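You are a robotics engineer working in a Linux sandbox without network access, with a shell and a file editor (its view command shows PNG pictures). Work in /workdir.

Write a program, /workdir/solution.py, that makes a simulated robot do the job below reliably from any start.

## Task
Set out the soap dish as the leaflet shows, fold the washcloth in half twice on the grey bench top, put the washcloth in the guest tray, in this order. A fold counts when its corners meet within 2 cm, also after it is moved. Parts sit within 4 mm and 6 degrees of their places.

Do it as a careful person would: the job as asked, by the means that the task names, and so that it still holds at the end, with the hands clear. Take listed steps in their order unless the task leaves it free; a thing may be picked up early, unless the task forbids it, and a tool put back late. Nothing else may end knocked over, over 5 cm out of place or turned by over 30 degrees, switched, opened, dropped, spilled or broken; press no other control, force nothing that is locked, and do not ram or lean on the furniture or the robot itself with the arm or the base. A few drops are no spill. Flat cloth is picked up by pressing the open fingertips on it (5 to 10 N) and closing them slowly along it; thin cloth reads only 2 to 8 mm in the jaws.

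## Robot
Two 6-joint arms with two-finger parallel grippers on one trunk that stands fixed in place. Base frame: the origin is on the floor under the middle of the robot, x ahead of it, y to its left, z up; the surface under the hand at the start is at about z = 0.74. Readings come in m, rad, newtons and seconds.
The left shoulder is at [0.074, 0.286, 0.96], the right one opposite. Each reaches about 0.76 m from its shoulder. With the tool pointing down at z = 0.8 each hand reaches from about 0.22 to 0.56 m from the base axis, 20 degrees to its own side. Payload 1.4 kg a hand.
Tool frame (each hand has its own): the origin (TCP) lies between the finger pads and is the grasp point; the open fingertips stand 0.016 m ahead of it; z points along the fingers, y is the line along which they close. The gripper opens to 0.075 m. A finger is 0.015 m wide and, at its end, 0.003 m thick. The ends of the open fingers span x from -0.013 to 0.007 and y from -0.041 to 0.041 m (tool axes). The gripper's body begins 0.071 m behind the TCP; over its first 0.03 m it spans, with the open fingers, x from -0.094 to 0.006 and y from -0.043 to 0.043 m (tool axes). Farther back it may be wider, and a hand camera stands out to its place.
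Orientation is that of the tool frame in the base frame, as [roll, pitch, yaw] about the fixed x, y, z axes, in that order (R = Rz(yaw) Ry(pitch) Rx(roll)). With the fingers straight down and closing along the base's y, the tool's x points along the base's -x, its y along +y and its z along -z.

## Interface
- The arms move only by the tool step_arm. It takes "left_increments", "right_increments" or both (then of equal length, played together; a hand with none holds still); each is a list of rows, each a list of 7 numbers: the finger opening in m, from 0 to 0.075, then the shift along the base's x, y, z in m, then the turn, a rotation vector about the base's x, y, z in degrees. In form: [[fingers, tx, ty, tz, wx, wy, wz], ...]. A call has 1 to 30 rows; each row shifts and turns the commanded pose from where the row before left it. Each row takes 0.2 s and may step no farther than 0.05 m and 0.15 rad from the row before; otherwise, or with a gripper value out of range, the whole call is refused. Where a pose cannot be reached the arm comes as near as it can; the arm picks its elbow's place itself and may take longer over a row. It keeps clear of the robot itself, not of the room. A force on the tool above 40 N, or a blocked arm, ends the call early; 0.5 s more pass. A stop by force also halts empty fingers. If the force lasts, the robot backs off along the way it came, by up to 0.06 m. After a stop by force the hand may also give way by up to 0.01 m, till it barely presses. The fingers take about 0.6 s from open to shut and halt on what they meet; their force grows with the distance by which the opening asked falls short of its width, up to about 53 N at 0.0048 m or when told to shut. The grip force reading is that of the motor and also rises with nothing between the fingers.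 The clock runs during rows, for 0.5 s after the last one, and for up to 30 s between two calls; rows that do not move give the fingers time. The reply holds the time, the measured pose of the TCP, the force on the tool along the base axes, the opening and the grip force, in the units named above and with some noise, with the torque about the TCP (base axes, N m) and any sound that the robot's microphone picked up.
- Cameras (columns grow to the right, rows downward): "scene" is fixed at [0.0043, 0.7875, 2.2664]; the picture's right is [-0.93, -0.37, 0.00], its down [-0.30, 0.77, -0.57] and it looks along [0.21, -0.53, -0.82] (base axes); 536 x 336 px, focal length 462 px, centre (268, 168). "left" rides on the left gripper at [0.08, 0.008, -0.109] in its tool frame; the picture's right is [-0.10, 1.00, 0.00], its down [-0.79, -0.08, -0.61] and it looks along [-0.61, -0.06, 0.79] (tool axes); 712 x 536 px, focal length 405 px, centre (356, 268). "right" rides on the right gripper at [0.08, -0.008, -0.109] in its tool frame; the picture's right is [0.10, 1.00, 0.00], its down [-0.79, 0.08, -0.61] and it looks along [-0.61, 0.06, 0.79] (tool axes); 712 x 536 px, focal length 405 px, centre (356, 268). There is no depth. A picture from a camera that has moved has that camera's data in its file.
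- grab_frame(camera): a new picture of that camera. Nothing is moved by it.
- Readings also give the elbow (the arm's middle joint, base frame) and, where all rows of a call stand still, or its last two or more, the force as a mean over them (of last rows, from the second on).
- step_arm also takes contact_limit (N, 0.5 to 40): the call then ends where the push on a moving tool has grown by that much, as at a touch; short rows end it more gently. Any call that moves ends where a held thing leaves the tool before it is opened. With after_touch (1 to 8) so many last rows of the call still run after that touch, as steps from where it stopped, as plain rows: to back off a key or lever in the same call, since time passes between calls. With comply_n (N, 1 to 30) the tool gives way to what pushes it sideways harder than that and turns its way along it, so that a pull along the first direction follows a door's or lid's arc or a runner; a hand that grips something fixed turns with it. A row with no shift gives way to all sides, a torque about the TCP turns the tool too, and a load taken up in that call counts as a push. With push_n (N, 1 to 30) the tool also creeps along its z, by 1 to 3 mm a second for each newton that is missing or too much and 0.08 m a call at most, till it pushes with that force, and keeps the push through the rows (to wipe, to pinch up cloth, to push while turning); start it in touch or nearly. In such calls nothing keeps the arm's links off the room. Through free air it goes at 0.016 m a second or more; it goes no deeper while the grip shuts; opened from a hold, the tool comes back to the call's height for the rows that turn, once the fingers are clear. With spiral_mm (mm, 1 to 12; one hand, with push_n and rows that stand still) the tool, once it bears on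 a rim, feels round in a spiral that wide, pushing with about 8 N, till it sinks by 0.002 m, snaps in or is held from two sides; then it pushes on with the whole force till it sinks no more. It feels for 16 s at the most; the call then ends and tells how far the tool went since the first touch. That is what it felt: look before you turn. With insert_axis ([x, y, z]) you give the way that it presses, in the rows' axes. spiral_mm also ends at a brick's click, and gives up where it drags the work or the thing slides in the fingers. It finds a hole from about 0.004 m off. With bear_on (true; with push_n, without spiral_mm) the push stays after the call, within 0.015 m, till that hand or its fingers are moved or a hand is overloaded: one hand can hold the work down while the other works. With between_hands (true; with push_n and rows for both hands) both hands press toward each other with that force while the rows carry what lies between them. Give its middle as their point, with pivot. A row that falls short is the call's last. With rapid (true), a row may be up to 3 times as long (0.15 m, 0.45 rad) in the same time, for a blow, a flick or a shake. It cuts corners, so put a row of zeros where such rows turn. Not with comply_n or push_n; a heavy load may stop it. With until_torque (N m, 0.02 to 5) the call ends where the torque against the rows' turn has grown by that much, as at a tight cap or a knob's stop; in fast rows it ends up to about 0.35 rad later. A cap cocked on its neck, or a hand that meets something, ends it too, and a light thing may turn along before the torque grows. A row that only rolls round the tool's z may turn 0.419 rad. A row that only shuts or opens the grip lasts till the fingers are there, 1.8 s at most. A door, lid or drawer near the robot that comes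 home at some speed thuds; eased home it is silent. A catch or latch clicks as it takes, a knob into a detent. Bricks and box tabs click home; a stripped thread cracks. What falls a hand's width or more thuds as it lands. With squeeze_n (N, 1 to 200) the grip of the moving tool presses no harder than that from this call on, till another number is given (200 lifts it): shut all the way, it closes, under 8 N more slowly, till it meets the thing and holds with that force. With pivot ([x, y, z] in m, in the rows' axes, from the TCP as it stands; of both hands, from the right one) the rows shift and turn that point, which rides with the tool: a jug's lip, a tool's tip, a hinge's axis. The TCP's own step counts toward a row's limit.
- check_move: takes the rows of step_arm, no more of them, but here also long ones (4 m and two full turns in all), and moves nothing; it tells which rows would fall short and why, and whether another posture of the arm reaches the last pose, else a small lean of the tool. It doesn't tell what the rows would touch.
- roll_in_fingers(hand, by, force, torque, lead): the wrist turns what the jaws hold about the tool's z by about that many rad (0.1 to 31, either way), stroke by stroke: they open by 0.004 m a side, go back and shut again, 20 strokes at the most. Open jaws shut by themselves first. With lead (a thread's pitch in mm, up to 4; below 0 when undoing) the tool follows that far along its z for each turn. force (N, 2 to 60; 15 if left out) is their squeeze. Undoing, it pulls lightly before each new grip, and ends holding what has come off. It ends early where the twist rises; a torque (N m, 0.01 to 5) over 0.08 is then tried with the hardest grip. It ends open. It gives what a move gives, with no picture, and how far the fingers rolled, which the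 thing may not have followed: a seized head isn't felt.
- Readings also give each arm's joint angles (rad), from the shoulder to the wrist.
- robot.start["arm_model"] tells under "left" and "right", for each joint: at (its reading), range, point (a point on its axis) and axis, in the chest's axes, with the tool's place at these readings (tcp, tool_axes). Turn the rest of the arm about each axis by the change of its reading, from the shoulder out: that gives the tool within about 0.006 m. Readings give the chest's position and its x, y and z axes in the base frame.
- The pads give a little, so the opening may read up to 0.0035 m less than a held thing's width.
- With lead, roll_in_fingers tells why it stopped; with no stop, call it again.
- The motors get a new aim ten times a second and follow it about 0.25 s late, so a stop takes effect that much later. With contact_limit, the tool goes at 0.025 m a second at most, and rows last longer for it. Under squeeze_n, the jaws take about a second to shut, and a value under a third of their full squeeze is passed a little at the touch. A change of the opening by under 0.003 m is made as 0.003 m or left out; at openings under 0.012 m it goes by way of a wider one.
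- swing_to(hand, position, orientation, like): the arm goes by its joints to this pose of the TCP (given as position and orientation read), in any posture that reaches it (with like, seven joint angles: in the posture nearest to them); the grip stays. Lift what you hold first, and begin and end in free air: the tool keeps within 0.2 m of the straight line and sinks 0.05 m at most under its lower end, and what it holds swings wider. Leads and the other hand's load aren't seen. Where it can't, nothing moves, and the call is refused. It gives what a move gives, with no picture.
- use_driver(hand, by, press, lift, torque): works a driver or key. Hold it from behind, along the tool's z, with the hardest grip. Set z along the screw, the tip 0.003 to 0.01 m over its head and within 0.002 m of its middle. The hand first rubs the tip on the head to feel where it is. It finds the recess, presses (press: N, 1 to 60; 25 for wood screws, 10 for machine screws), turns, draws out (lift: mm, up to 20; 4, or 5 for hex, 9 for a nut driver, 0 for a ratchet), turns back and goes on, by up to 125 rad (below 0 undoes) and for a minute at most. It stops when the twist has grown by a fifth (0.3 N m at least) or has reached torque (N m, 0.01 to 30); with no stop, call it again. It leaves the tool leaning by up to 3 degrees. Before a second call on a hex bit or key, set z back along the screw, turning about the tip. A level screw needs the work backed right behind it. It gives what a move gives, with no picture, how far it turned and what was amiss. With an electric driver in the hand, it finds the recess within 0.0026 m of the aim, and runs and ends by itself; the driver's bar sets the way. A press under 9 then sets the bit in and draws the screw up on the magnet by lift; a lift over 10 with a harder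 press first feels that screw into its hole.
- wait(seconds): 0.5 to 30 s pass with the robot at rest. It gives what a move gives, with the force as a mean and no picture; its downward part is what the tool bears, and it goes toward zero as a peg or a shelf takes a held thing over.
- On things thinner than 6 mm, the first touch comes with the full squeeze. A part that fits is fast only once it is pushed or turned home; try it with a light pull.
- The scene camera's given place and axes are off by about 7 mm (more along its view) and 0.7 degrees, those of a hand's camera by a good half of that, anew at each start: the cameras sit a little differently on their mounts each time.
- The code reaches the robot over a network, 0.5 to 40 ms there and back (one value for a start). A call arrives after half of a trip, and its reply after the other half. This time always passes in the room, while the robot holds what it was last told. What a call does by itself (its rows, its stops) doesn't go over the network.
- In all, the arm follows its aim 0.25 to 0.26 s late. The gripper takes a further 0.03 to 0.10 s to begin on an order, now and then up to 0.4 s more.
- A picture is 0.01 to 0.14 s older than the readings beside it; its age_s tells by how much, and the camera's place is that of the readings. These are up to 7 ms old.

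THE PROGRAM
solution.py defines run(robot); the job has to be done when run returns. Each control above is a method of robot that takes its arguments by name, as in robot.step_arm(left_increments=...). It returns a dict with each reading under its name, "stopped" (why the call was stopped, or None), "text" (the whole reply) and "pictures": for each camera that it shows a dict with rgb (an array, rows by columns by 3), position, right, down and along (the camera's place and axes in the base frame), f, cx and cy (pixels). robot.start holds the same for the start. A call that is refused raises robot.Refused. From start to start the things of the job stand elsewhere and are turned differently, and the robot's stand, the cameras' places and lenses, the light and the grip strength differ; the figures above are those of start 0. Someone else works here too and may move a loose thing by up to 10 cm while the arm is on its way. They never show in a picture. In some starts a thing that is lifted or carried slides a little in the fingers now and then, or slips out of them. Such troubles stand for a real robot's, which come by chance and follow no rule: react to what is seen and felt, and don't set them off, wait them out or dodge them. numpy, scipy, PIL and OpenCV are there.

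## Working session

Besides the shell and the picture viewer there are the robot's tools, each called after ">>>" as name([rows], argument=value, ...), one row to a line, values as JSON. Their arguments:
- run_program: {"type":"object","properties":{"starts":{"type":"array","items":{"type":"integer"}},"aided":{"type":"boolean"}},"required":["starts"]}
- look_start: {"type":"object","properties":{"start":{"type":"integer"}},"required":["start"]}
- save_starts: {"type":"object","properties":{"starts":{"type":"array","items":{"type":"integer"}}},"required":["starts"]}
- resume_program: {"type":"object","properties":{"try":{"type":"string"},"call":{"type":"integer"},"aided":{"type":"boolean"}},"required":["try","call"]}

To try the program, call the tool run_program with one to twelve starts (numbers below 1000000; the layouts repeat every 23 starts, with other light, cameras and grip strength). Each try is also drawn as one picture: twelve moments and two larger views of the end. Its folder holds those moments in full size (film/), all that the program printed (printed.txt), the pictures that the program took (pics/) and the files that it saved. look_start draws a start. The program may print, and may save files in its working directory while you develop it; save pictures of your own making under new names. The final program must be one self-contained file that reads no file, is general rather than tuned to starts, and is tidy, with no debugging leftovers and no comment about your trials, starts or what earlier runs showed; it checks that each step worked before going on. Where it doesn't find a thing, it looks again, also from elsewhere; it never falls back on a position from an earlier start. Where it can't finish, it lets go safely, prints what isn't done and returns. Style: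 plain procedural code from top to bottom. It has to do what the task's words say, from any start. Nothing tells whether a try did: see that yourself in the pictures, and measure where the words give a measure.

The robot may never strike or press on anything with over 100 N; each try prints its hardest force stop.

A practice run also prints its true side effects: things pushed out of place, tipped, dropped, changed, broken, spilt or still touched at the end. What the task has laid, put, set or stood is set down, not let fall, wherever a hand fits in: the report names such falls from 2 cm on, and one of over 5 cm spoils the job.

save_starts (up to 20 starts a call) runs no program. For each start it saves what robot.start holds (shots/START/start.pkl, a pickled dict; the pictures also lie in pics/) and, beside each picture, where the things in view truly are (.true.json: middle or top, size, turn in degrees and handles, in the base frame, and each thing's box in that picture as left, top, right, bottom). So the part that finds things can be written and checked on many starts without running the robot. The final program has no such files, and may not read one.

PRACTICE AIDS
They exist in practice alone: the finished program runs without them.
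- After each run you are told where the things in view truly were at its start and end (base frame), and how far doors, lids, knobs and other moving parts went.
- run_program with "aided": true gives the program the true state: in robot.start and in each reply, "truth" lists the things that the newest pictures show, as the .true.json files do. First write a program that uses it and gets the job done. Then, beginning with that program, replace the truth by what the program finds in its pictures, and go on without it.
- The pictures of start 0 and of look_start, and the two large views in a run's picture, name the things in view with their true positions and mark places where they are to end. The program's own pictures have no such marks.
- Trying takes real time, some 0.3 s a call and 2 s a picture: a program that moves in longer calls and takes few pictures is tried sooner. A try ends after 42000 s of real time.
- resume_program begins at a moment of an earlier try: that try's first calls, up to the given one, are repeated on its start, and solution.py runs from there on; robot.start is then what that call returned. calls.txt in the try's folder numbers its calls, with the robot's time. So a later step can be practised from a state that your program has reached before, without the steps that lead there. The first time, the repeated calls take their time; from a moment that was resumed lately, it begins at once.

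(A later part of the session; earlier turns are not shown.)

```bash
cd /workdir; sed -n 280,539p src/40_parts.py
```

```text
    if anew or name == "dish":
        seen = tray_in_view(view, around(name, job["tray"], part), anew)
    if name != "dish":
        seen = tray_by_dish(view, around(name, seen or job["tray"], part), anew) or seen
    job["tray"] = seen or job["tray"]
    seat = seat_of(name, job["tray"])
    if name == "soap":
        seat = compose(seat, (ASKEW["rest"][:3] * [0.6, 0.6, 0], yaw_matrix(0.6 * ASKEW["rest"][5])))
    job.update(part=part, seat=turned_like(seat, part))
    job["lies"] = compose(inverse(job["seat"]), part)
    dbg("lies", name, job["lies"][0] * 1000, turn_of(job["lies"][1]) / DEG, true_lie(name))
    return bool(seen) or not anew


def hand_over_seat(hand, job, lie):
    """The fingertips' pose that gives the held part this pose in its seat's frame."""
    goal = compose(job["seat"], lie)
    return hand_for(hand, goal, job["held"]) or compose(goal, inverse(job["held"]))


def hover(hand, name, job, lie):
    move({hand: hand_over_seat(hand, job, lie)}, 0.008, 0.0015)
    return look_at_seat(hand, name, job)


def line_up(hand, name, job, lie, within):
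    """Nudges the held part, at its present height, till the pictures show it over this place."""
    for _ in range(4):
        shift = job["seat"][1] @ (lie[0] - job["lies"][0]) * [1, 1, 0]
        yaw = wrap(yaw_of(lie[1]) - yaw_of(job["lies"][1]))
        astray = np.linalg.norm([*shift, 0.04 * yaw])
        if astray < within:
            break
        if astray > 0.006:
            move({hand: (hand_pose(hand)[0] + shift, yaw_matrix(yaw) @ hand_pose(hand)[1])}, 0.008, 0.0015)
        else:
            nudge(hand, job["part"][0], shift, yaw)
        if not look_at_seat(hand, name, job):
            return False
    return True


def sink(hand, name, job, heights):
    """Lowers the held part straight down, by way of these heights over its seat, and looks where it has got to."""
    start, height = hand_pose(hand), job["lies"][0][2]
    for lower in heights:
        settle(hand, raised(start, lower - height), 0.0011)
    return look_at_seat(hand, name, job)


def lower_dish(hand, job):
    """Dips a corner of the dish into the pocket and slides it against both walls. Let go, it then drops in."""
    half = SHAPES["dish"]["size"] / 2

    def dipped(corner, height, gap=0.0045):
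        axes, low = turn([-8 * DEG * corner[1], 5 * DEG * corner[0], 0]), corner * half
        return low - axes @ low - gap * corner + height * UP, axes

    def ease(corner):
        poses = [compose(compose(job["seat"], dipped(corner, 0.005, gap)), inverse(job["held"])) for gap in (0.0045, -0.006)]
        return min(*joints_for(hand, poses)[1], 0.1) - max(np.arccos(-poses[0][1][2, 2]) - 25 * DEG, 0) / 4

    def depth():
        return compose(job["lies"], (corner * half, LEVEL))[0][2]

    corner = max((x * X + y * Y for x in (1, -1) for y in (1, -1)), key=ease)
    over, inside = dipped(corner, 0.012), dipped(corner, 0.0022)
    dbg("corner", corner, ease(corner), over[0] * 1000)
    for _ in range(3):
        if not (hover(hand, "dish", job, over) and line_up(hand, "dish", job, over, 0.0015)
                and sink(hand, "dish", job, [inside[0][2]])):
            return
        if depth() < 0.0048:
            break
    for beyond in (0.003, 0.007, 0.012):
        short = (corner * -job["lies"][0])[:2]
        dbg("low corner", depth() * 1000, short * 1000)
        if short.max() < 0.0002 or depth() > 0.0065:
            break
        way = corner * np.r_[np.maximum(short, 0) + np.where(short > 0.0002, beyond, 0.002), 0]
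        nudge(hand, job["part"][0], job["seat"][1] @ way * [1, 1, 0] + (0.0025 - depth()) * UP)
        if not look_at_seat(hand, "dish", job, True):
            break


def lower_rest(hand, job):
    """Lowers the rest till it is well inside the dish, with the fingertips still above the rim."""
    depth, aim = RIM["rest"] - SEAT["rest"], 0.0
    for _ in range(4):
        over = aim * X + (depth + 0.003) * UP, LEVEL
        if not (hover(hand, "rest", job, over) and line_up(hand, "rest", job, over, 0.001)):
            return
        before = job["held"]
        if not sink(hand, "rest", job, [depth, 0.0065]):
            return
        risen = (before[1].T @ job["held"][1])[2, 0]   # its front end, if the rim has tipped it in the fingers
        if abs(risen) > 0.07:
            aim -= 0.002 * np.sign(risen)
        elif job["lies"][0][2] < depth - 0.004:
            line_up(hand, "rest", job, (0 * X, LEVEL), 0.0013)
            return


def lower_soap(hand, job):
    over = 0.005 * UP, LEVEL
    if hover(hand, "soap", job, over) and line_up(hand, "soap", job, over, 0.0015) and sink(hand, "soap", job, [0.0015]):
        line_up(hand, "soap", job, over, 0.0011)


def set_in_tray(hand, name, held):
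    """Takes the held part to its seat, lines it up in pictures that show both, lowers it and lets go."""
    job, depth = {"held": held}, RIM[name] - SEAT[name]
    for last in (False, True):
        job["tray"] = THINGS["tray"]
        carry(hand, name, job["held"], seat_of(name, job["tray"]), depth + 0.035)
        if look_at_seat(hand, name, job, True) or not job["held"] or last:
            break
        back_off(hand)
        find_tray_with(OTHER[hand])
    if job["held"] and hover(hand, name, job, ((depth + 0.016) * UP, LEVEL)):
        {"dish": lower_dish, "rest": lower_rest, "soap": lower_soap}[name](hand, job)
    let_go(hand)
    if job["held"]:
        THINGS[name] = job["seat"]
        note_tray(job["tray"])
    return bool(job["held"])


def note_tray(pose):
    """The tray slides easily; once it has, it is a new landmark."""
    if apart(pose, THINGS["tray"], 0.1) > 0.005:
        MARKS.pop("tray", None)
        THINGS["tray"] = levelled(pose, BENCH_Z)


def find_tray_with(hand):
    """Looks for the tray near its last place, with the hand that holds nothing."""
    guess = THINGS["tray"]
    for distance in (0.42, 0.36):
        found = measure(go_look(hand, guess[0], distance, lean=-20 * DEG, floor=0.88), "tray", guess, 0.14)
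        if found:
            guess = found["pose"]
    note_tray(guess)
    park(hand)


def fits_at_seat(view, name):
    """Fits a part as if it sat in its seat, on the rim, and with each end or side on the rim.
    For each of these: the share of its edges that fit, and its shift and turn from the seat."""
    tray = tray_in_view(view, around(name, THINGS["tray"], seat_of(name, THINGS["tray"])), True)
    if not tray:
        return None
    note_tray(tray)
    if name != "dish":
        tray = tray_by_dish(view, around(name, tray, seat_of(name, tray)), True) or tray
    seat, rise, size = seat_of(name, tray), RIM[name] - SEAT[name], SHAPES[name]["size"]
    lies = [(0 * UP, LEVEL), (rise * UP, LEVEL)]
    lies += [(0.004 * way + rise / 2 * UP, turn(np.cross(way, UP) * rise / abs(way @ size))) for way in (X, -X, Y, -Y)]
    spread = np.r_[0.003, 0.003, 0.002, 1.5 * DEG, 1.5 * DEG, 3 * DEG]
    fits = [fit(view, name, compose(seat, lie), spread, 0.005, around(name, tray)) for lie in lies]
    if not all(fits):
        return None
    lies = [compose(inverse(seat), found["pose"]) for found in fits]
    return np.array([np.r_[found["share"], lie[0], turn_of(lie[1])] for found, lie in zip(fits, lies)])


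def is_seated(name, slack):
    """Looks from two sides whether a part sits in its place, and notes where it is; None if it doesn't show there."""
    tables = []
    for swing, lean in np.array([(15, -20), (-30, 10), (50, -5)]) * DEG:
        view = go_look("right", seat_of(name, THINGS["tray"])[0], 0.2, swing, lean, above=10 * DEG, floor=0.83)
        table = fits_at_seat(view, name) if view else None
        if table is not None:
            tables.append(table)
        elif not tables:
            find_tray_with("right")
        if len(tables) == 2:
            break
    if not tables:
        return None
    table = np.mean(tables, axis=0)
    best = table[np.argmax(table[:, 0] + 0.03 * (np.arange(len(table)) == 0))]
    dbg("seated", name, len(tables), table[:, 0].round(2), best[1:4] * 1000, best[4:] / DEG, true_lie(name))
    if best[0] < {"dish": 0.5, "rest": 0.3, "soap": 0.42}[name]:
        return None
    ASKEW[name] = best[1:]
    THINGS[name] = compose(seat_of(name, THINGS["tray"]), (best[1:4], turn(best[4:])))
    astray = best[1:3] + {"dish": 0, "rest": 0.5 * ASKEW["dish"][:2], "soap": -0.5 * ASKEW["rest"][:2]}[name]
    within = {"dish": 0.0032, "rest": 0.003, "soap": 0.0024}[name]
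    return bool(max(np.linalg.norm(astray) / within, best[3] / 0.0035, np.linalg.norm(best[4:6]) / (3.2 * DEG),
                    abs(best[6]) / (4 * DEG)) < slack)


def fit_aslant(view, name, place):
    """The best fit of a part that lies on something near this place, at any height and slope."""
    slopes = [LEVEL] + [turn(0.25 * axis) for axis in (X, -X, Y, -Y)]
    guesses = [pose for level in (0.008, 0.028) for pose in candidates([view], name, 2, place, 0.12, BENCH_Z + level)]
    starts = [(position, axes @ slope) for position, axes in guesses for slope in slopes]
    spread = np.r_[0.008, 0.008, 0.006, 6 * DEG, 6 * DEG, 5 * DEG]
    return starts and best_fit(view, name, starts, spread, 0.007, around(name, THINGS["tray"]), least_share(name, starts[0][0]), 30)


def find_aslant(name, place):
    """Looks for a part that has fallen onto the tray or the cloth near this place, till two pictures agree on it."""
    hand, seen = nearest_hand(place), []
    for swing in np.array([-25, 35, -60, 5]) * DEG:
        view = go_look(hand, np.r_[place[:2], BENCH_Z + 0.02], 0.25, swing, above=10 * DEG)
        found = view and fit_aslant(view, name, place)
        if found and any(apart(turned_like(found["pose"], pose), pose, 0.04) < 0.012 for pose in seen):
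            THINGS[name] = found["pose"]
            dbg("found aslant", name, ps(found["pose"]), np.arccos(found["pose"][1][2, 2]) / DEG)
            return True
        if found:
            seen.append(found["pose"])
            place = found["pose"][0]
        elif swing > 0 and not seen:
            break
    return False


def find_again(name):
    """Looks for a part that isn't in the hand: near its last place, then all over the bench, the tray and the cloth."""
    last, heap = THINGS[name], cloth_outline([look("scene")], work_place(), span=0.36)
    places = [seat_of(name, THINGS["tray"])[0], well_middle()] + ([heap["middle"]] if heap else [])
    if confirm(name, levelled(last, BENCH_Z)) or find_aslant(name, last[0]) or find(name):
        return True
    return any(find_aslant(name, place) for place in places)


def bring_to_tray(name):
    """Takes a part from where it is to its seat, by way of a nearer spot if need be. Tells whether it may lie there."""
    for _ in range(12):
        plan = plan_carry(name)
        if plan:
            hand, lean, spot = plan
            held = take_part(hand, name, lean)
            if held and spot and set_on_bench(hand, name, held, spot):
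                continue
            if held and not spot and set_in_tray(hand, name, held):
                return True
        else:
            draw_nearer(name)
        if at_seat(name):
            return True
        if not find_again(name):
            break
    return False


def set_out(name):
    """Sets a part in its place, and sets it anew while the pictures show it askew."""
    for slack in (1.0, 1.0, 1.0, 1.1, 1.2, 1.3, 1.5):
        if not bring_to_tray(name):
            break
        seated = is_seated(name, slack)
        if seated:
            return True
        if seated is None and not find_again(name):
            break
    return False
```

```bash
cd /workdir; awk '$1>=265 && $1<=290' runs/041_start85/force.txt | cut -c1-150; echo; awk '$1>=357 && $1<=372' runs/041_start89/force.txt | cut -c1-150; echo; awk '$1>=306 && $1<=318' runs/041_start80/force.txt | cut -c1-150; echo; awk '$1>=517 && $1<=526' runs/041_start76/force.txt | cut -c1-150; grep -v "^\[[0-9]*\] fits\|^\[[0-9]*\] cal" runs/041_start90/dbg.txt | cut -c1-220 | head -70
```

```text
265 417.7 ('r', [-4.0, -5.0, -1.0], [0.71, 1.24, 0.54, 1.08, 1.7, 0.63], 0.0637)
266 418.4 ('r', [-5.0, -5.0, 0.0], [0.71, 1.24, 0.53, 1.08, 1.7, 0.63], 0.0637)
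267 419.2 ('r', [-4.0, -4.0, 0.0], [0.71, 1.24, 0.53, 1.08, 1.7, 0.63], 0.0637)
269 421.1 ('r', [-1.0, -3.0, 20.0], [0.71, 1.31, 0.48, 1.13, 1.69, 0.63], 0.0635)
270 422.5 ('r', [-5.0, -5.0, 2.0], [0.71, 1.26, 0.57, 1.08, 1.7, 0.63], 0.0637)
271 423.9 ('r', [-17.0, -15.0, 7.0], [0.7, 1.28, 0.44, 1.09, 1.69, 0.64], 0.0637)
272 425.3 ('r', [-5.0, -8.0, 26.0], [0.71, 1.34, 0.44, 1.14, 1.68, 0.64], 0.0635)
273 426.2 ('r', [-1.0, -2.0, 4.0], [0.7, 1.32, 0.46, 1.13, 1.68, 0.64], 0.0637)
274 427.6 ('r', [4.0, 1.0, 17.0], [0.71, 1.29, 0.56, 1.11, 1.67, 0.64], 0.0635)
275 428.8 ('r', [-3.0, -3.0, 1.0], [0.7, 1.32, 0.4, 1.14, 1.68, 0.64], 0.0637)
276 429.6 ('r', [-18.0, -18.0, 7.0], [0.7, 1.26, 0.44, 1.07, 1.68, 0.64], 0.0637)
277 430.6 ('r', [6.0, 4.0, 1.0], [0.7, 1.28, 0.5, 1.1, 1.68, 0.64], 0.0637)
278 431.3 ('r', [4.0, 4.0, -0.0], [0.7, 1.27, 0.5, 1.08, 1.68, 0.64], 0.0637)
279 432.1 ('r', [5.0, 4.0, -1.0], [0.7, 1.27, 0.51, 1.07, 1.68, 0.64], 0.0637)
281 433.9 ('r', [3.0, 3.0, 4.0], [0.7, 1.3, 0.58, 1.05, 1.68, 0.63], 0.0637)
282 435.1 ('r', [-0.0, -3.0, 19.0], [0.71, 1.35, 0.51, 1.09, 1.68, 0.63], 0.0635)
283 436.3 ('r', [-2.0, -4.0, 1.0], [0.7, 1.38, 0.41, 1.1, 1.66, 0.63], 0.0637)
284 437.7 ('r', [3.0, 0.0, 20.0], [0.71, 1.38, 0.46, 1.11, 1.66, 0.63], 0.0635)
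285 439.1 ('r', [-4.0, -5.0, 1.0], [0.7, 1.36, 0.49, 1.09, 1.67, 0.63], 0.0637)
286 440.5 ('r', [0.0, -4.0, 20.0], [0.71, 1.36, 0.5, 1.1, 1.66, 0.63], 0.0635)
287 441.7 ('r', [-4.0, -4.0, 0.0], [0.7, 1.38, 0.43, 1.1, 1.67, 0.63], 0.0637)
288 443.2 ('r', [-3.0, -3.0, 0.0], [0.7, 1.33, 0.5, 1.08, 1.65, 0.64], 0.0485)
289 445.7 ('r', [4.0, 2.0, -0.0], [0.7, 1.33, 0.5, 1.06, 1.64, 0.65], 0.0428)
290 447.8 ('r', [0.0, 0.0, 3.0], [0.7, 1.29, 0.6, 1.12, 1.64, 0.64], 0.0419)

357 570.8 ('l', [0.0, -1.0, -3.0], [-0.35, -0.15, 1.91, 1.25, 1.54, -0.04], 0.0748)
358 577.4 ('r', [-3.0, -4.0, -1.0], [1.01, 0.88, 0.91, 1.23, 1.52, -1.46], 0.0638)
359 581.1 ('r', [-2.0, -6.0, -0.0], [1.23, 1.24, 0.55, 1.31, 1.52, -1.7], 0.0638)
360 581.8 ('r', [-2.0, -6.0, -1.0], [1.23, 1.24, 0.55, 1.31, 1.52, -1.7], 0.0638)
362 583.2 ('r', [-0.0, -2.0, -0.0], [1.22, 1.21, 0.7, 1.25, 1.53, -1.7], 0.0638)
363 584.1 ('r', [1.0, 6.0, -1.0], [1.22, 1.18, 0.78, 1.15, 1.52, -1.7], 0.0638)
364 585.0 ('r', [2.0, 6.0, -0.0], [1.22, 1.18, 0.78, 1.12, 1.51, -1.7], 0.0638)
365 586.1 ('r', [0.0, 1.0, -1.0], [1.22, 1.18, 0.78, 1.13, 1.51, -1.7], 0.0638)
366 587.0 ('r', [1.0, 5.0, -0.0], [1.22, 1.18, 0.78, 1.13, 1.51, -1.7], 0.0638)
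367 587.7 ('r', [1.0, 3.0, -1.0], [1.22, 1.18, 0.78, 1.13, 1.51, -1.7], 0.0638)
369 589.2 ('r', [-2.0, -5.0, 1.0], [1.22, 1.22, 0.76, 1.09, 1.51, -1.7], 0.0638)
370 590.2 ('r', [-2.0, -2.0, 1.0], [1.22, 1.22, 0.76, 1.09, 1.51, -1.7], 0.0638)
371 591.1 ('r', [-2.0, -4.0, 1.0], [1.22, 1.22, 0.76, 1.1, 1.51, -1.69], 0.0638)
372 592.0 ('r', [-1.0, -4.0, 1.0], [1.22, 1.23, 0.76, 1.11, 1.5, -1.69], 0.0638)

306 451.2 ('l', [0.0, 0.0, 1.0], [0.29, 1.04, 0.96, 0.37, 1.6, 0.2], 0.0746)
307 451.9 ('l', [1.0, 0.0, 2.0], [0.29, 1.04, 0.97, 0.37, 1.6, 0.2], 0.0746)
309 456.8 ('l', [-2.0, 0.0, 1.0], [0.29, 1.04, 0.98, 0.35, 1.6, 0.2], 0.0)
310 459.1 ('l', [-1.0, 0.0, 16.0], [0.28, 1.39, 0.49, 0.51, 1.58, 0.19], 0.0)
311 460.5 ('l', [-7.0, 0.0, 0.0], [0.27, 1.42, 0.44, 0.53, 1.56, 0.19], 0.0)
312 461.5 ('l', [-5.0, 2.0, 1.0], [0.27, 1.4, 0.44, 0.52, 1.56, 0.19], 0.0)
313 462.8 ('l', [-7.0, 4.0, 16.0], [0.27, 1.43, 0.43, 0.53, 1.56, 0.2], 0.0)
314 464.3 ('l', [-4.0, 2.0, 1.0], [0.27, 1.44, 0.4, 0.55, 1.55, 0.21], 0.0)
315 466.2 ('l', [-2.0, 1.0, 5.0], [0.26, 1.37, 0.54, 0.45, 1.54, 0.21], 0.0)
316 468.2 ('l', [-3.0, 1.0, 3.0], [0.28, 1.39, 0.49, 0.47, 1.56, 0.2], 0.0)
317 469.2 ('l', [-5.0, 1.0, 7.0], [0.28, 1.39, 0.5, 0.47, 1.56, 0.2], 0.0)
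318 470.2 ('l', [-2.0, 2.0, 11.0], [0.28, 1.38, 0.52, 0.46, 1.56, 0.2], 0.0)

517 893.4 ('l', [0.0, 0.0, 2.0], [0.98, 0.37, 2.57, -0.26, 2.17, -0.82], 0.0595)
518 894.6 ('l', [-2.0, 1.0, 2.0], [0.98, 0.46, 2.57, -0.37, 2.17, -0.83], 0.0595)
519 895.7 ('l', [-0.0, -0.0, 1.0], [0.98, 0.46, 2.58, -0.39, 2.17, -0.83], 0.0595)
520 896.6 ('l', [-0.0, 0.0, -2.0], [0.98, 0.46, 2.57, -0.39, 2.18, -0.82], 0.0595)
521 897.5 ('l', [1.0, -2.0, -3.0], [0.98, 0.45, 2.57, -0.38, 2.18, -0.82], 0.0595)
522 898.9 ('l', [-2.0, -0.0, 5.0], [0.98, 0.49, 2.58, -0.4, 2.18, -0.82], 0.0595)
523 899.6 ('l', [-4.0, 0.0, 8.0], [0.98, 0.49, 2.58, -0.4, 2.18, -0.82], 0.0593)
524 900.9 ('l', [1.0, -1.0, 0.0], [0.96, 0.51, 2.55, -0.42, 2.17, -0.85], 0.0595)
526 909.8 ('l', [1.0, -0.0, -0.0], [0.96, 0.5, 2.55, -0.4, 2.17, -0.85], 0.007)
[22] candidate tray 0.6945 (0.4840 -0.2380 0.7400 | 168.0)
[22] candidate tray 0.4968 (0.4920 -0.1980 0.7400 | 168.0)
[22] candidate tray 0.4420 (0.4760 -0.2780 0.7400 | 168.0)
[22] candidate tray 0.4332 (0.5240 -0.2460 0.7400 | 168.0)
[53] edge 0 [0.234 0.14 ] [0.5985 0.4933] 0.2284
[53] edge 1 [0.356 0.394 0.536] [0.746  0.4996 0.6696] 0.2347
[53] candidate dish 0.6382 (0.3940 0.2590 0.7400 | 18.0)
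[53] candidate dish 0.3410 (0.7160 -0.0610 0.7400 | 90.0)
[53] candidate dish 0.3301 (0.6460 0.2070 0.7400 | 0.0)
[53] candidate dish 0.2959 (0.7160 -0.0130 0.7400 | 90.0)
[59] candidate rest 0.5289 (0.6480 0.2040 0.7400 | 0.0)
[59] candidate rest 0.2295 (0.6880 0.2040 0.7400 | 0.0)
[59] candidate rest 0.2050 (0.6080 0.2040 0.7400 | 0.0)
[59] candidate rest 0.1530 (0.3900 -0.3120 0.7400 | 78.0)
[65] candidate soap 0.4303 (0.6040 0.0976 0.7400 | 144.0)
[65] candidate soap 0.1293 (0.5720 0.1216 0.7400 | 144.0)
[65] candidate soap 0.1231 (0.8160 0.0416 0.7400 | 90.0)
[82] edge 0 [0.236 0.142] [0.5825 0.5036] 0.2187
[82] edge 1 [0.358 0.538] [0.8092 0.6688] 0.2310
[83] CHECKPOINT survey call 83 cpu 15.5814
[83] WALL 8 sim 154.8000
[83] plan dish [(inf, 'right', -20, None), (3.9, 'left', 5, '(0.3000 -0.1000 0.7400 | 45.0)'), (inf, 'right', -20, '(0.2800 -0.2200 0.7400 | 0.0)')]
[87] take dish (0.3935 0.2592 0.7410 | 19.6) hand (0.3902 0.2621 0.7902 | -160.0)
[91] take dish (0.3935 0.2587 0.7421 | 19.5) hand (0.3927 0.2582 0.7712 | -160.7)
[94] grip at [-0.3556 -0.2763 -0.6661] 0.0008
[95] width 0.0573
[98] held dish [ 0.8937 -0.3041  0.2316] [0.2687 0.6499 0.2669]
[99] STOP stopped in row 19 (left hand): the held thing left the tool; the commanded pose is now the measured one ["left joints allow a turn about the tool's z of: [1.396, -2.793]"]
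[111] plan dish [(0.5, 'right', 10, None)]
[126] plan dish [(0.5, 'right', 10, None)]
[141] plan dish [(0.5, 'right', 10, None)]
[156] plan dish [(0.5, 'right', 10, None)]
[171] plan dish [(0.5, 'right', 10, None)]
[186] plan dish [(0.5, 'right', 10, None)]
[201] plan dish [(0.5, 'right', 10, None)]
[217] plan dish [(0.5, 'right', 10, None)]
[233] plan dish [(0.5, 'right', 10, None)]
[248] plan dish [(0.5, 'right', 10, None)]
[263] plan dish [(0.5, 'right', 10, None)]
[279] SUMMARY wall 27
```

```bash
cd /workdir; for s in 70 72 79 85 87 76 89; do echo "== $s"; grep "CORNERS\|ways\|BOX tray\|CLOTH gripped\|CLOTH down" runs/041_start$s/dbg.txt | cut -c1-200 | sed 's/CORNERS //' | head -14; done
```

```text
== 70
[528] CLOTH gripped [[468, 271, 14], [465, -3, 9], [467, 1, 3], [459, 273, 10]] d03 10 d12 7 d01 274 d23 272 d02 270 d13 276 open 0.4900 top 0.0200 w [0.0045, 0.0] t 913.5000
[532] CLOTH down [[453, -8, 48], [465, -6, 9], [467, -1, 3], [445, 1, 49]] d03 12 d12 8 d01 41 d23 51 d02 48 d13 45 open 0.2400 top 0.0490 w [0.0042, 0.0] t 922.9000
[546] quarter x [5,4,-2,-7] y [8,4,-12,0] z [3,9,17,26] xy 21 top 31 w 0.0 0.0
[571] left shut x [5,4,-1,-8] y [8,4,-12,0] z [3,9,17,26] xy 21 top 39 w 0.008 0.0
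[581] propped x [6,5,-3,-8] y [6,2,-12,3] z [3,9,17,25] xy 20 top 101 w 0.008 0.0698
[588] right shut x [3,6,-2,-7] y [2,-1,-8,7] z [15,23,39,37] xy 16 top 39 w 0.008 0.0086
[595] hanging x [2,7,-2,-7] y [-11,-2,3,11] z [212,221,235,223] xy 24 top 235 w 0.04 0.0086
[595] ways [68, 6, 19, 21] tray yaw 90
[600] laid x [1,5,1,-7] y [-6,-3,-1,11] z [28,42,56,49] xy 19 top 56 w 0.04 0.0083
[609] BOX tray (0.5525 -0.3541 0.7400 | 1.7) size [147. 138.] stray 9 gaps [ 4.  6.  5. 10.] corners [[479, -425], [632, -421], [620, -285], [479, -285]] well [ 0.5511 -0.3608  0.745 ] -0.0155 
[611] stowed x [2,6,-3,-6] y [1,-3,-8,10] z [8,14,25,32] xy 18 top 35 w 0.04 0.0
== 72
[451] CLOTH gripped [[464, 326, 15], [466, 51, 7], [461, 48, 3], [459, 325, 8]] d03 9 d12 7 d01 275 d23 277 d02 278 d13 274 open 0.5200 top 0.0220 w [0.0057, 0.0] t 712.8000
[455] CLOTH down [[461, 40, 48], [467, 41, 7], [461, 39, 3], [453, 52, 54]] d03 16 d12 7 d01 41 d23 53 d02 45 d13 50 open 0.2500 top 0.0540 w [0.0045, 0.0] t 722.4000
[469] quarter x [-1,4,-1,-3] y [3,5,-10,4] z [3,8,15,29] xy 16 top 33 w 0.0 0.0
[493] left shut x [-1,5,-1,-4] y [2,4,-11,4] z [3,8,15,29] xy 16 top 40 w 0.0088 0.0
[502] propped x [-2,3,0,-2] y [1,3,-10,7] z [3,7,17,25] xy 17 top 101 w 0.0088 0.0699
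[509] right shut x [-8,7,2,-1] y [5,-1,-9,4] z [20,27,40,35] xy 17 top 40 w 0.0088 0.0085
[516] hanging x [-6,7,1,-1] y [-3,-2,-1,6] z [213,225,237,226] xy 13 top 237 w 0.0398 0.0084
[516] ways [0, 0, 5, 86] tray yaw -164
[521] laid x [-10,5,4,1] y [-1,-3,-3,7] z [32,43,56,44] xy 15 top 56 w 0.0398 0.0084
[530] BOX tray (0.4442 -0.2875 0.7400 | 17.5) size [134. 127.] stray 13 gaps [ 2.  9. 10.  9.] corners [[394, -360], [534, -336], [483, -200], [367, -254]] well [ 0.4498 -0.2925  0.745 ] -0.0139 
[532] stowed x [-2,0,1,1] y [-5,-6,-4,15] z [8,13,26,35] xy 21 top 45 w 0.0398 0.0
== 79
[459] CLOTH gripped [[464, 325, 14], [467, 51, 9], [464, 50, 3], [466, 323, 8]] d03 7 d12 7 d01 274 d23 273 d02 275 d13 272 open 0.4900 top 0.0210 w [0.0056, 0.0] t 752.2000
[463] CLOTH down [[461, 38, 41], [465, 44, 9], [463, 43, 3], [463, 45, 40]] d03 7 d12 6 d01 33 d23 37 d02 38 d13 31 open 0.2400 top 0.0410 w [0.0056, 0.0] t 761.4000
[477] quarter x [-2,1,0,2] y [5,5,-11,0] z [3,9,17,23] xy 16 top 33 w 0.0 0.0
[502] left shut x [-2,0,0,2] y [4,5,-10,1] z [3,9,18,23] xy 16 top 38 w 0.0073 0.0
[508] propped x [-2,1,1,-1] y [3,4,-11,3] z [3,8,17,22] xy 15 top 98 w 0.0073 0.07
[515] right shut x [-3,2,2,0] y [1,1,-8,6] z [18,24,37,36] xy 14 top 39 w 0.0073 0.0083
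[522] hanging x [-2,3,1,-2] y [-5,-2,-2,9] z [209,215,228,221] xy 14 top 228 w 0.0403 0.0083
[522] ways [67, 4, 13, 21] tray yaw 74
[527] laid x [-5,0,7,-2] y [-5,-5,-1,11] z [26,31,45,44] xy 16 top 51 w 0.0403 0.0083
[536] BOX tray (0.5669 -0.3363 0.7400 | -16.0) size [147. 137.] stray 7 gaps [1. 7. 8. 7.] corners [[476, -381], [621, -424], [653, -290], [517, -250]] well [ 0.5544 -0.3497  0.745 ] -0.0104 
[538] stowed x [-3,0,1,2] y [-1,-4,-7,11] z [8,14,23,30] xy 18 top 35 w 0.0403 0.0
== 85
[515] CLOTH gripped [[478, 370, 10], [478, 96, 7], [483, 104, 3], [468, 377, 8]] d03 12 d12 10 d01 274 d23 273 d02 266 d13 281 open 0.5100 top 0.0220 w [0.0044, 0.0] t 825.1000
[519] CLOTH down [[473, 87, 28], [475, 84, 7], [480, 92, 3], [465, 95, 41]] d03 17 d12 10 d01 21 d23 41 d02 26 d13 37 open 0.2600 top 0.0410 w [0.0044, 0.0] t 834.3000
[533] quarter x [5,0,0,-5] y [5,-3,-2,1] z [3,8,18,25] xy 11 top 29 w 0.0 0.0
[556] left shut x [5,-1,0,-5] y [4,-4,-2,1] z [3,8,18,25] xy 10 top 43 w 0.0078 0.0
[565] propped x [14,-6,-2,-5] y [6,-4,-3,1] z [3,7,16,24] xy 22 top 103 w 0.0078 0.0702
[572] right shut x [13,-10,0,-3] y [4,1,-3,-1] z [21,31,38,40] xy 23 top 42 w 0.0078 0.0085
[579] hanging x [16,-10,-1,-5] y [1,-2,-1,2] z [219,225,234,233] xy 26 top 234 w 0.0398 0.0085
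[579] ways [0, 0, 2, 55] tray yaw 175
[583] laid x [12,-10,1,-3] y [-2,-1,-1,4] z [39,51,59,57] xy 22 top 59 w 0.0398 0.0085
[592] BOX tray (0.3664 -0.1935 0.7400 | -8.2) size [145. 151.] stray 7 gaps [40.  8.  0.  5.] corners [[281, -260], [428, -276], [449, -129], [308, -109]] well [ 0.3896 -0.1751  0.745 ] 0.0010 
[594] stowed x [12,-4,-5,-4] y [2,-12,-1,11] z [8,16,24,31] xy 23 top 36 w 0.0398 0.0
== 87
[534] CLOTH gripped [[479, 323, 8], [477, 43, 9], [476, 44, 3], [474, 322, 2]] d03 8 d12 6 d01 280 d23 278 d02 279 d13 279 open 0.5200 top 0.0230 w [0.0041, 0.0] t 946.2000
[538] CLOTH down [[468, 39, 34], [476, 35, 9], [475, 36, 3], [459, 55, 47]] d03 22 d12 6 d01 27 d23 51 d02 32 d13 46 open 0.2700 top 0.0470 w [0.0041, 0.0] t 955.4000
[560] quarter x [3,4,-2,-6] y [-1,-2,-4,7] z [3,9,19,26] xy 13 top 30 w 0.0 0.0
[588] left shut x [4,5,-2,-7] y [-1,-2,-4,7] z [3,9,19,27] xy 15 top 39 w 0.0076 0.0
[598] propped x [2,4,-1,-5] y [-2,-3,-5,9] z [3,9,18,27] xy 15 top 100 w 0.0074 0.0699
[605] right shut x [1,7,-2,-6] y [0,-2,-5,6] z [19,27,34,32] xy 15 top 37 w 0.0074 0.0087
[612] hanging x [2,8,-4,-5] y [-5,-2,0,8] z [212,221,229,219] xy 17 top 229 w 0.0405 0.0087
[612] ways [17, 7, 22, 39] tray yaw 148
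[616] laid x [0,8,-1,-7] y [-4,-3,-2,9] z [34,43,54,43] xy 19 top 54 w 0.0405 0.0087
[625] BOX tray (0.5434 -0.2653 0.7400 | -31.0) size [128. 141.] stray 15 gaps [ 9.  1.  6. 11.] corners [[462, -296], [552, -356], [644, -241], [515, -169]] well [ 0.5517 -0.2652  0.745 ] -0.0082 
[627] stowed x [-1,6,-1,-4] y [-4,-8,-3,15] z [8,14,23,31] xy 25 top 43 w 0.0405 0.0
== 76
[482] CLOTH gripped [[450, 378, 15], [456, 101, 9], [455, 101, 3], [442, 375, 8]] d03 11 d12 6 d01 277 d23 274 d02 277 d13 274 open 0.5100 top 0.0220 w [0.006, 0.0] t 818.2000
[486] CLOTH down [[456, 88, 36], [454, 91, 9], [453, 91, 3], [451, 97, 36]] d03 10 d12 6 d01 27 d23 34 d02 33 d13 28 open 0.2500 top 0.0370 w [0.006, 0.0] t 827.3000
[500] quarter x [-2,-1,3,-1] y [2,3,-7,4] z [3,9,17,24] xy 12 top 33 w 0.0 0.0
[528] left shut x [-2,-1,3,-1] y [2,2,-8,4] z [3,9,17,24] xy 12 top 35 w 0.007 0.0
[538] propped x [-1,0,2,0] y [0,1,-8,6] z [3,9,16,22] xy 14 top 94 w 0.007 0.0701
[545] right shut x [-6,1,5,1] y [-1,0,-5,7] z [3,15,27,26] xy 13 top 34 w 0.0067 0.0067
[552] hanging x [32,-9,-9,-13] y [-44,10,13,21] z [5,201,213,206] xy 78 top 213 w 0.0398 0.0065
[552] ways [59, 0, 0, 6] tray yaw 84
[556] laid x [34,-12,-8,-13] y [121,-45,-42,-34] z [20,23,36,31] xy 172 top 45 w 0.0398 0.0065
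[566] BOX tray (0.4381 -0.1917 0.7400 | -18.7) size [133. 184.] stray 21 gaps [17. 13. 11. 17.] corners [[346, -248], [455, -304], [550, -111], [401, -104]] well [ 0.4411 -0.2332  0.745 ] 0.0466 
[581] BOX tray (0.4277 -0.2302 0.7400 | -17.4) size [152. 221.] stray 18 gaps [73.  3. 25. 15.] corners [[281, -315], [457, -332], [550, -135], [423, -139]] well [ 0.4411 -0.2332  0.745 ] 0.0208 
[596] BOX tray (0.4278 -0.2301 0.7400 | -17.6) size [152. 218.] stray 17 gaps [75.  4. 23. 13.] corners [[279, -312], [460, -333], [548, -135], [425, -141]] well [ 0.4411 -0.2332  0.745 ] 0.0184 
[598] stowed x [33,-12,-9,-12] y [129,-46,-50,-34] z [16,8,15,28] xy 184 top 48 w 0.0398 0.0
== 89
[588] CLOTH gripped [[468, 48, 9], [475, 55, 3], [462, 319, -8], [477, 322, 14]] d03 274 d12 265 d01 12 d23 27 d02 272 d13 267 open 0.4900 top 0.0230 w [0.0056, 0.0] t 1034.2000
[592] CLOTH down [[467, 44, 9], [475, 51, 3], [443, 61, 47], [459, 37, 47]] d03 39 d12 55 d01 12 d23 29 d02 48 d13 49 open 0.2500 top 0.0470 w [0.005, 0.0] t 1043.5000
[606] quarter x [7,0,-3,-5] y [18,11,-15,-15] z [3,8,9,16] xy 35 top 31 w 0.0 0.0
[629] left shut x [8,0,-2,-4] y [18,11,-15,-14] z [3,8,9,16] xy 34 top 38 w 0.0076 0.0
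[638] propped x [14,1,-7,-9] y [19,9,-15,-13] z [3,8,15,23] xy 40 top 100 w 0.0076 0.07
[645] right shut x [12,-1,-3,-7] y [14,4,-10,-9] z [3,18,34,40] xy 30 top 40 w 0.0076 0.0084
[652] hanging x [-9,6,3,-1] y [-18,6,4,8] z [180,210,233,235] xy 28 top 235 w 0.0398 0.0084
[652] ways [69, 2, 7, 14] tray yaw 98
[657] laid x [6,-4,0,-2] y [1,3,-3,0] z [8,27,48,53] xy 10 top 54 w 0.0398 0.0084
[666] BOX tray (0.5009 -0.2519 0.7400 | 5.9) size [144. 142.] stray 8 gaps [9. 6. 0. 3.] corners [[430, -332], [590, -313], [556, -180], [428, -184]] well [ 0.5025 -0.2615  0.745 ] -0.0050 
[668] stowed x [13,-4,-4,-5] y [13,4,-10,-7] z [8,13,16,27] xy 28 top 34 w 0.0398 0.0
```

```bash
cd /workdir; cat dev/pick.py; for s in 74 77 83 72; do ls runs/041_start$s/pics | grep png | awk -F_ '$1>=400' | tr '\n' ' ' | cut -c1-900; echo; done; sed -n 1,12p runs/041_start74/calls.txt; grep -n "" runs/041_start74/calls.txt | sed -n '415,430p' | cut -c1-120
```

```text
from lib import *
# usage: pick.py cols scale run:n run:n ...   (n = call number, nearest at or before)
ims=[];lab=[]
for a in sys.argv[3:]:
    run,n=a.split(':'); d=f'/workdir/runs/{run}'
    vs=pickle.load(open(d+'/views.pkl','rb'))[1]
    files=[f for f in sorted(glob.glob(d+'/pics/*.png'),key=lambda f:int(os.path.basename(f).split('_')[0])) if not os.path.basename(f).startswith('000')]
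    for m in n.split(','):
        i=max(i for i,v in enumerate(vs) if v['n']<=int(m))
        ims.append(np.clip(cv2.imread(files[i])*1.2,0,255).astype(np.uint8));lab.append(f"{run} {vs[i]['n']} {vs[i]['camera']}")
mont(ims,int(sys.argv[1]),float(sys.argv[2]),lab,'/workdir/view/m.png')
401_right.png 409_scene.png 410_left.png 411_right.png 414_scene.png 416_scene.png 422_scene.png 425_left.png 429_right.png 433_left.png 438_right.png 439_scene.png 444_left.png 455_left.png 461_left.png 462_scene.png 465_left.png 466_scene.png 470_scene.png 473_left.png 477_right.png 481_left.png 486_right.png 487_scene.png 489_scene.png 494_left.png 510_scene.png 513_scene.png 517_scene.png 520_left.png 524_right.png 525_scene.png 529_left.png 541_scene.png 544_right.png 559_scene.png 562_scene.png 567_scene.png 570_left.png 574_right.png 578_left.png 582_right.png 583_scene.png 587_left.png 594_scene.png 598_right.png 622_scene.png 625_scene.png 630_scene.png 633_left.png 637_right.png 638_scene.png 643_left.png 654_scene.png 657_right.png 

400_right.png 401_scene.png 405_left.png 413_scene.png 416_right.png 434_scene.png 437_scene.png 442_scene.png 445_left.png 449_right.png 450_scene.png 454_left.png 457_right.png 468_scene.png 469_left.png 470_right.png 473_scene.png 475_scene.png 481_scene.png 484_left.png 488_right.png 489_scene.png 494_left.png 505_left.png 511_left.png 512_scene.png 515_left.png 516_scene.png 520_scene.png 523_left.png 527_right.png 528_scene.png 530_scene.png 534_left.png 547_left.png 562_left.png 577_scene.png 580_right.png 608_scene.png 611_scene.png 616_scene.png 619_left.png 623_right.png 624_scene.png 628_left.png 637_scene.png 640_right.png 657_scene.png 660_scene.png 665_scene.png 668_left.png 672_right.png 673_scene.png 677_left.png 680_right.png 686_scene.png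 687_left.png 688_right.png 691_scene.png 693_scene.png 699_scene.png 702_left.png 706_right.png 707_scene.png 712_left.png 

400_right.png 413_scene.png 416_scene.png 421_scene.png 424_left.png 428_right.png 429_scene.png 433_left.png 446_scene.png 449_right.png 470_scene.png 473_scene.png 478_scene.png 481_left.png 485_right.png 486_scene.png 490_left.png 494_right.png 502_scene.png 503_left.png 504_right.png 507_scene.png 509_scene.png 515_scene.png 518_left.png 522_right.png 523_scene.png 528_left.png 538_scene.png 541_right.png 559_scene.png 562_scene.png 567_scene.png 570_left.png 574_right.png 575_scene.png 579_left.png 589_scene.png 592_right.png 611_scene.png 614_scene.png 619_scene.png 622_left.png 626_right.png 627_scene.png 631_left.png 634_right.png 641_scene.png 642_left.png 643_right.png 646_scene.png 648_scene.png 654_scene.png 657_left.png 661_right.png 662_scene.png 667_left.png 676_left.png 683_left.png 684_scene.png 687_left.png 688_scene.png 692_scene.png 695_left.png 699_right.png 700_scen

416_scene.png 419_scene.png 424_scene.png 427_left.png 431_right.png 432_scene.png 436_left.png 439_right.png 449_scene.png 450_left.png 451_right.png 454_scene.png 456_scene.png 461_scene.png 464_left.png 468_right.png 469_scene.png 474_left.png 487_left.png 495_left.png 496_scene.png 499_left.png 500_scene.png 504_scene.png 507_left.png 511_right.png 512_scene.png 514_scene.png 517_right.png 520_right.png 524_right.png 528_left.png 536_left.png 538_left.png 539_scene.png 547_right.png 548_scene.png 550_right.png 554_right.png 555_scene.png 561_right.png 562_scene.png 566_right.png 567_scene.png 572_right.png 575_right.png 576_scene.png 578_scene.png 581_right.png 584_right.png 

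1 5.0 s step_arm
2 8.3 s step_arm
3 9.1 s step_arm
4 9.1 s grab_frame
5 12.7 s step_arm
6 13.4 s step_arm
7 13.4 s grab_frame
8 16.4 s step_arm
9 17.2 s step_arm
10 17.2 s grab_frame
11 21.6 s step_arm
12 26.1 s step_arm
415:415 703.2 s step_arm
416:416 704.1 s step_arm
417:417 710.1 s step_arm
418:418 710.1 s grab_frame
419:419 710.2 s grab_frame
420:420 716.9 s step_arm
421:421 719.4 s step_arm
422:422 719.4 s grab_frame
423:423 719.5 s grab_frame
424:424 720.8 s step_arm
425:425 722.8 s step_arm
426:426 728.5 s step_arm
427:427 728.5 s grab_frame
428:428 732.2 s step_arm
429:429 732.9 s step_arm
430:430 733.0 s grab_frame
```

```bash
cd /workdir/dev; python3 pick.py 4 0.55 041_start74:413,418,422,427 041_start77:465,470,474,479 041_start83:632,639,643,648 041_start72:445,450,454,459
```

```text
(no output)
```

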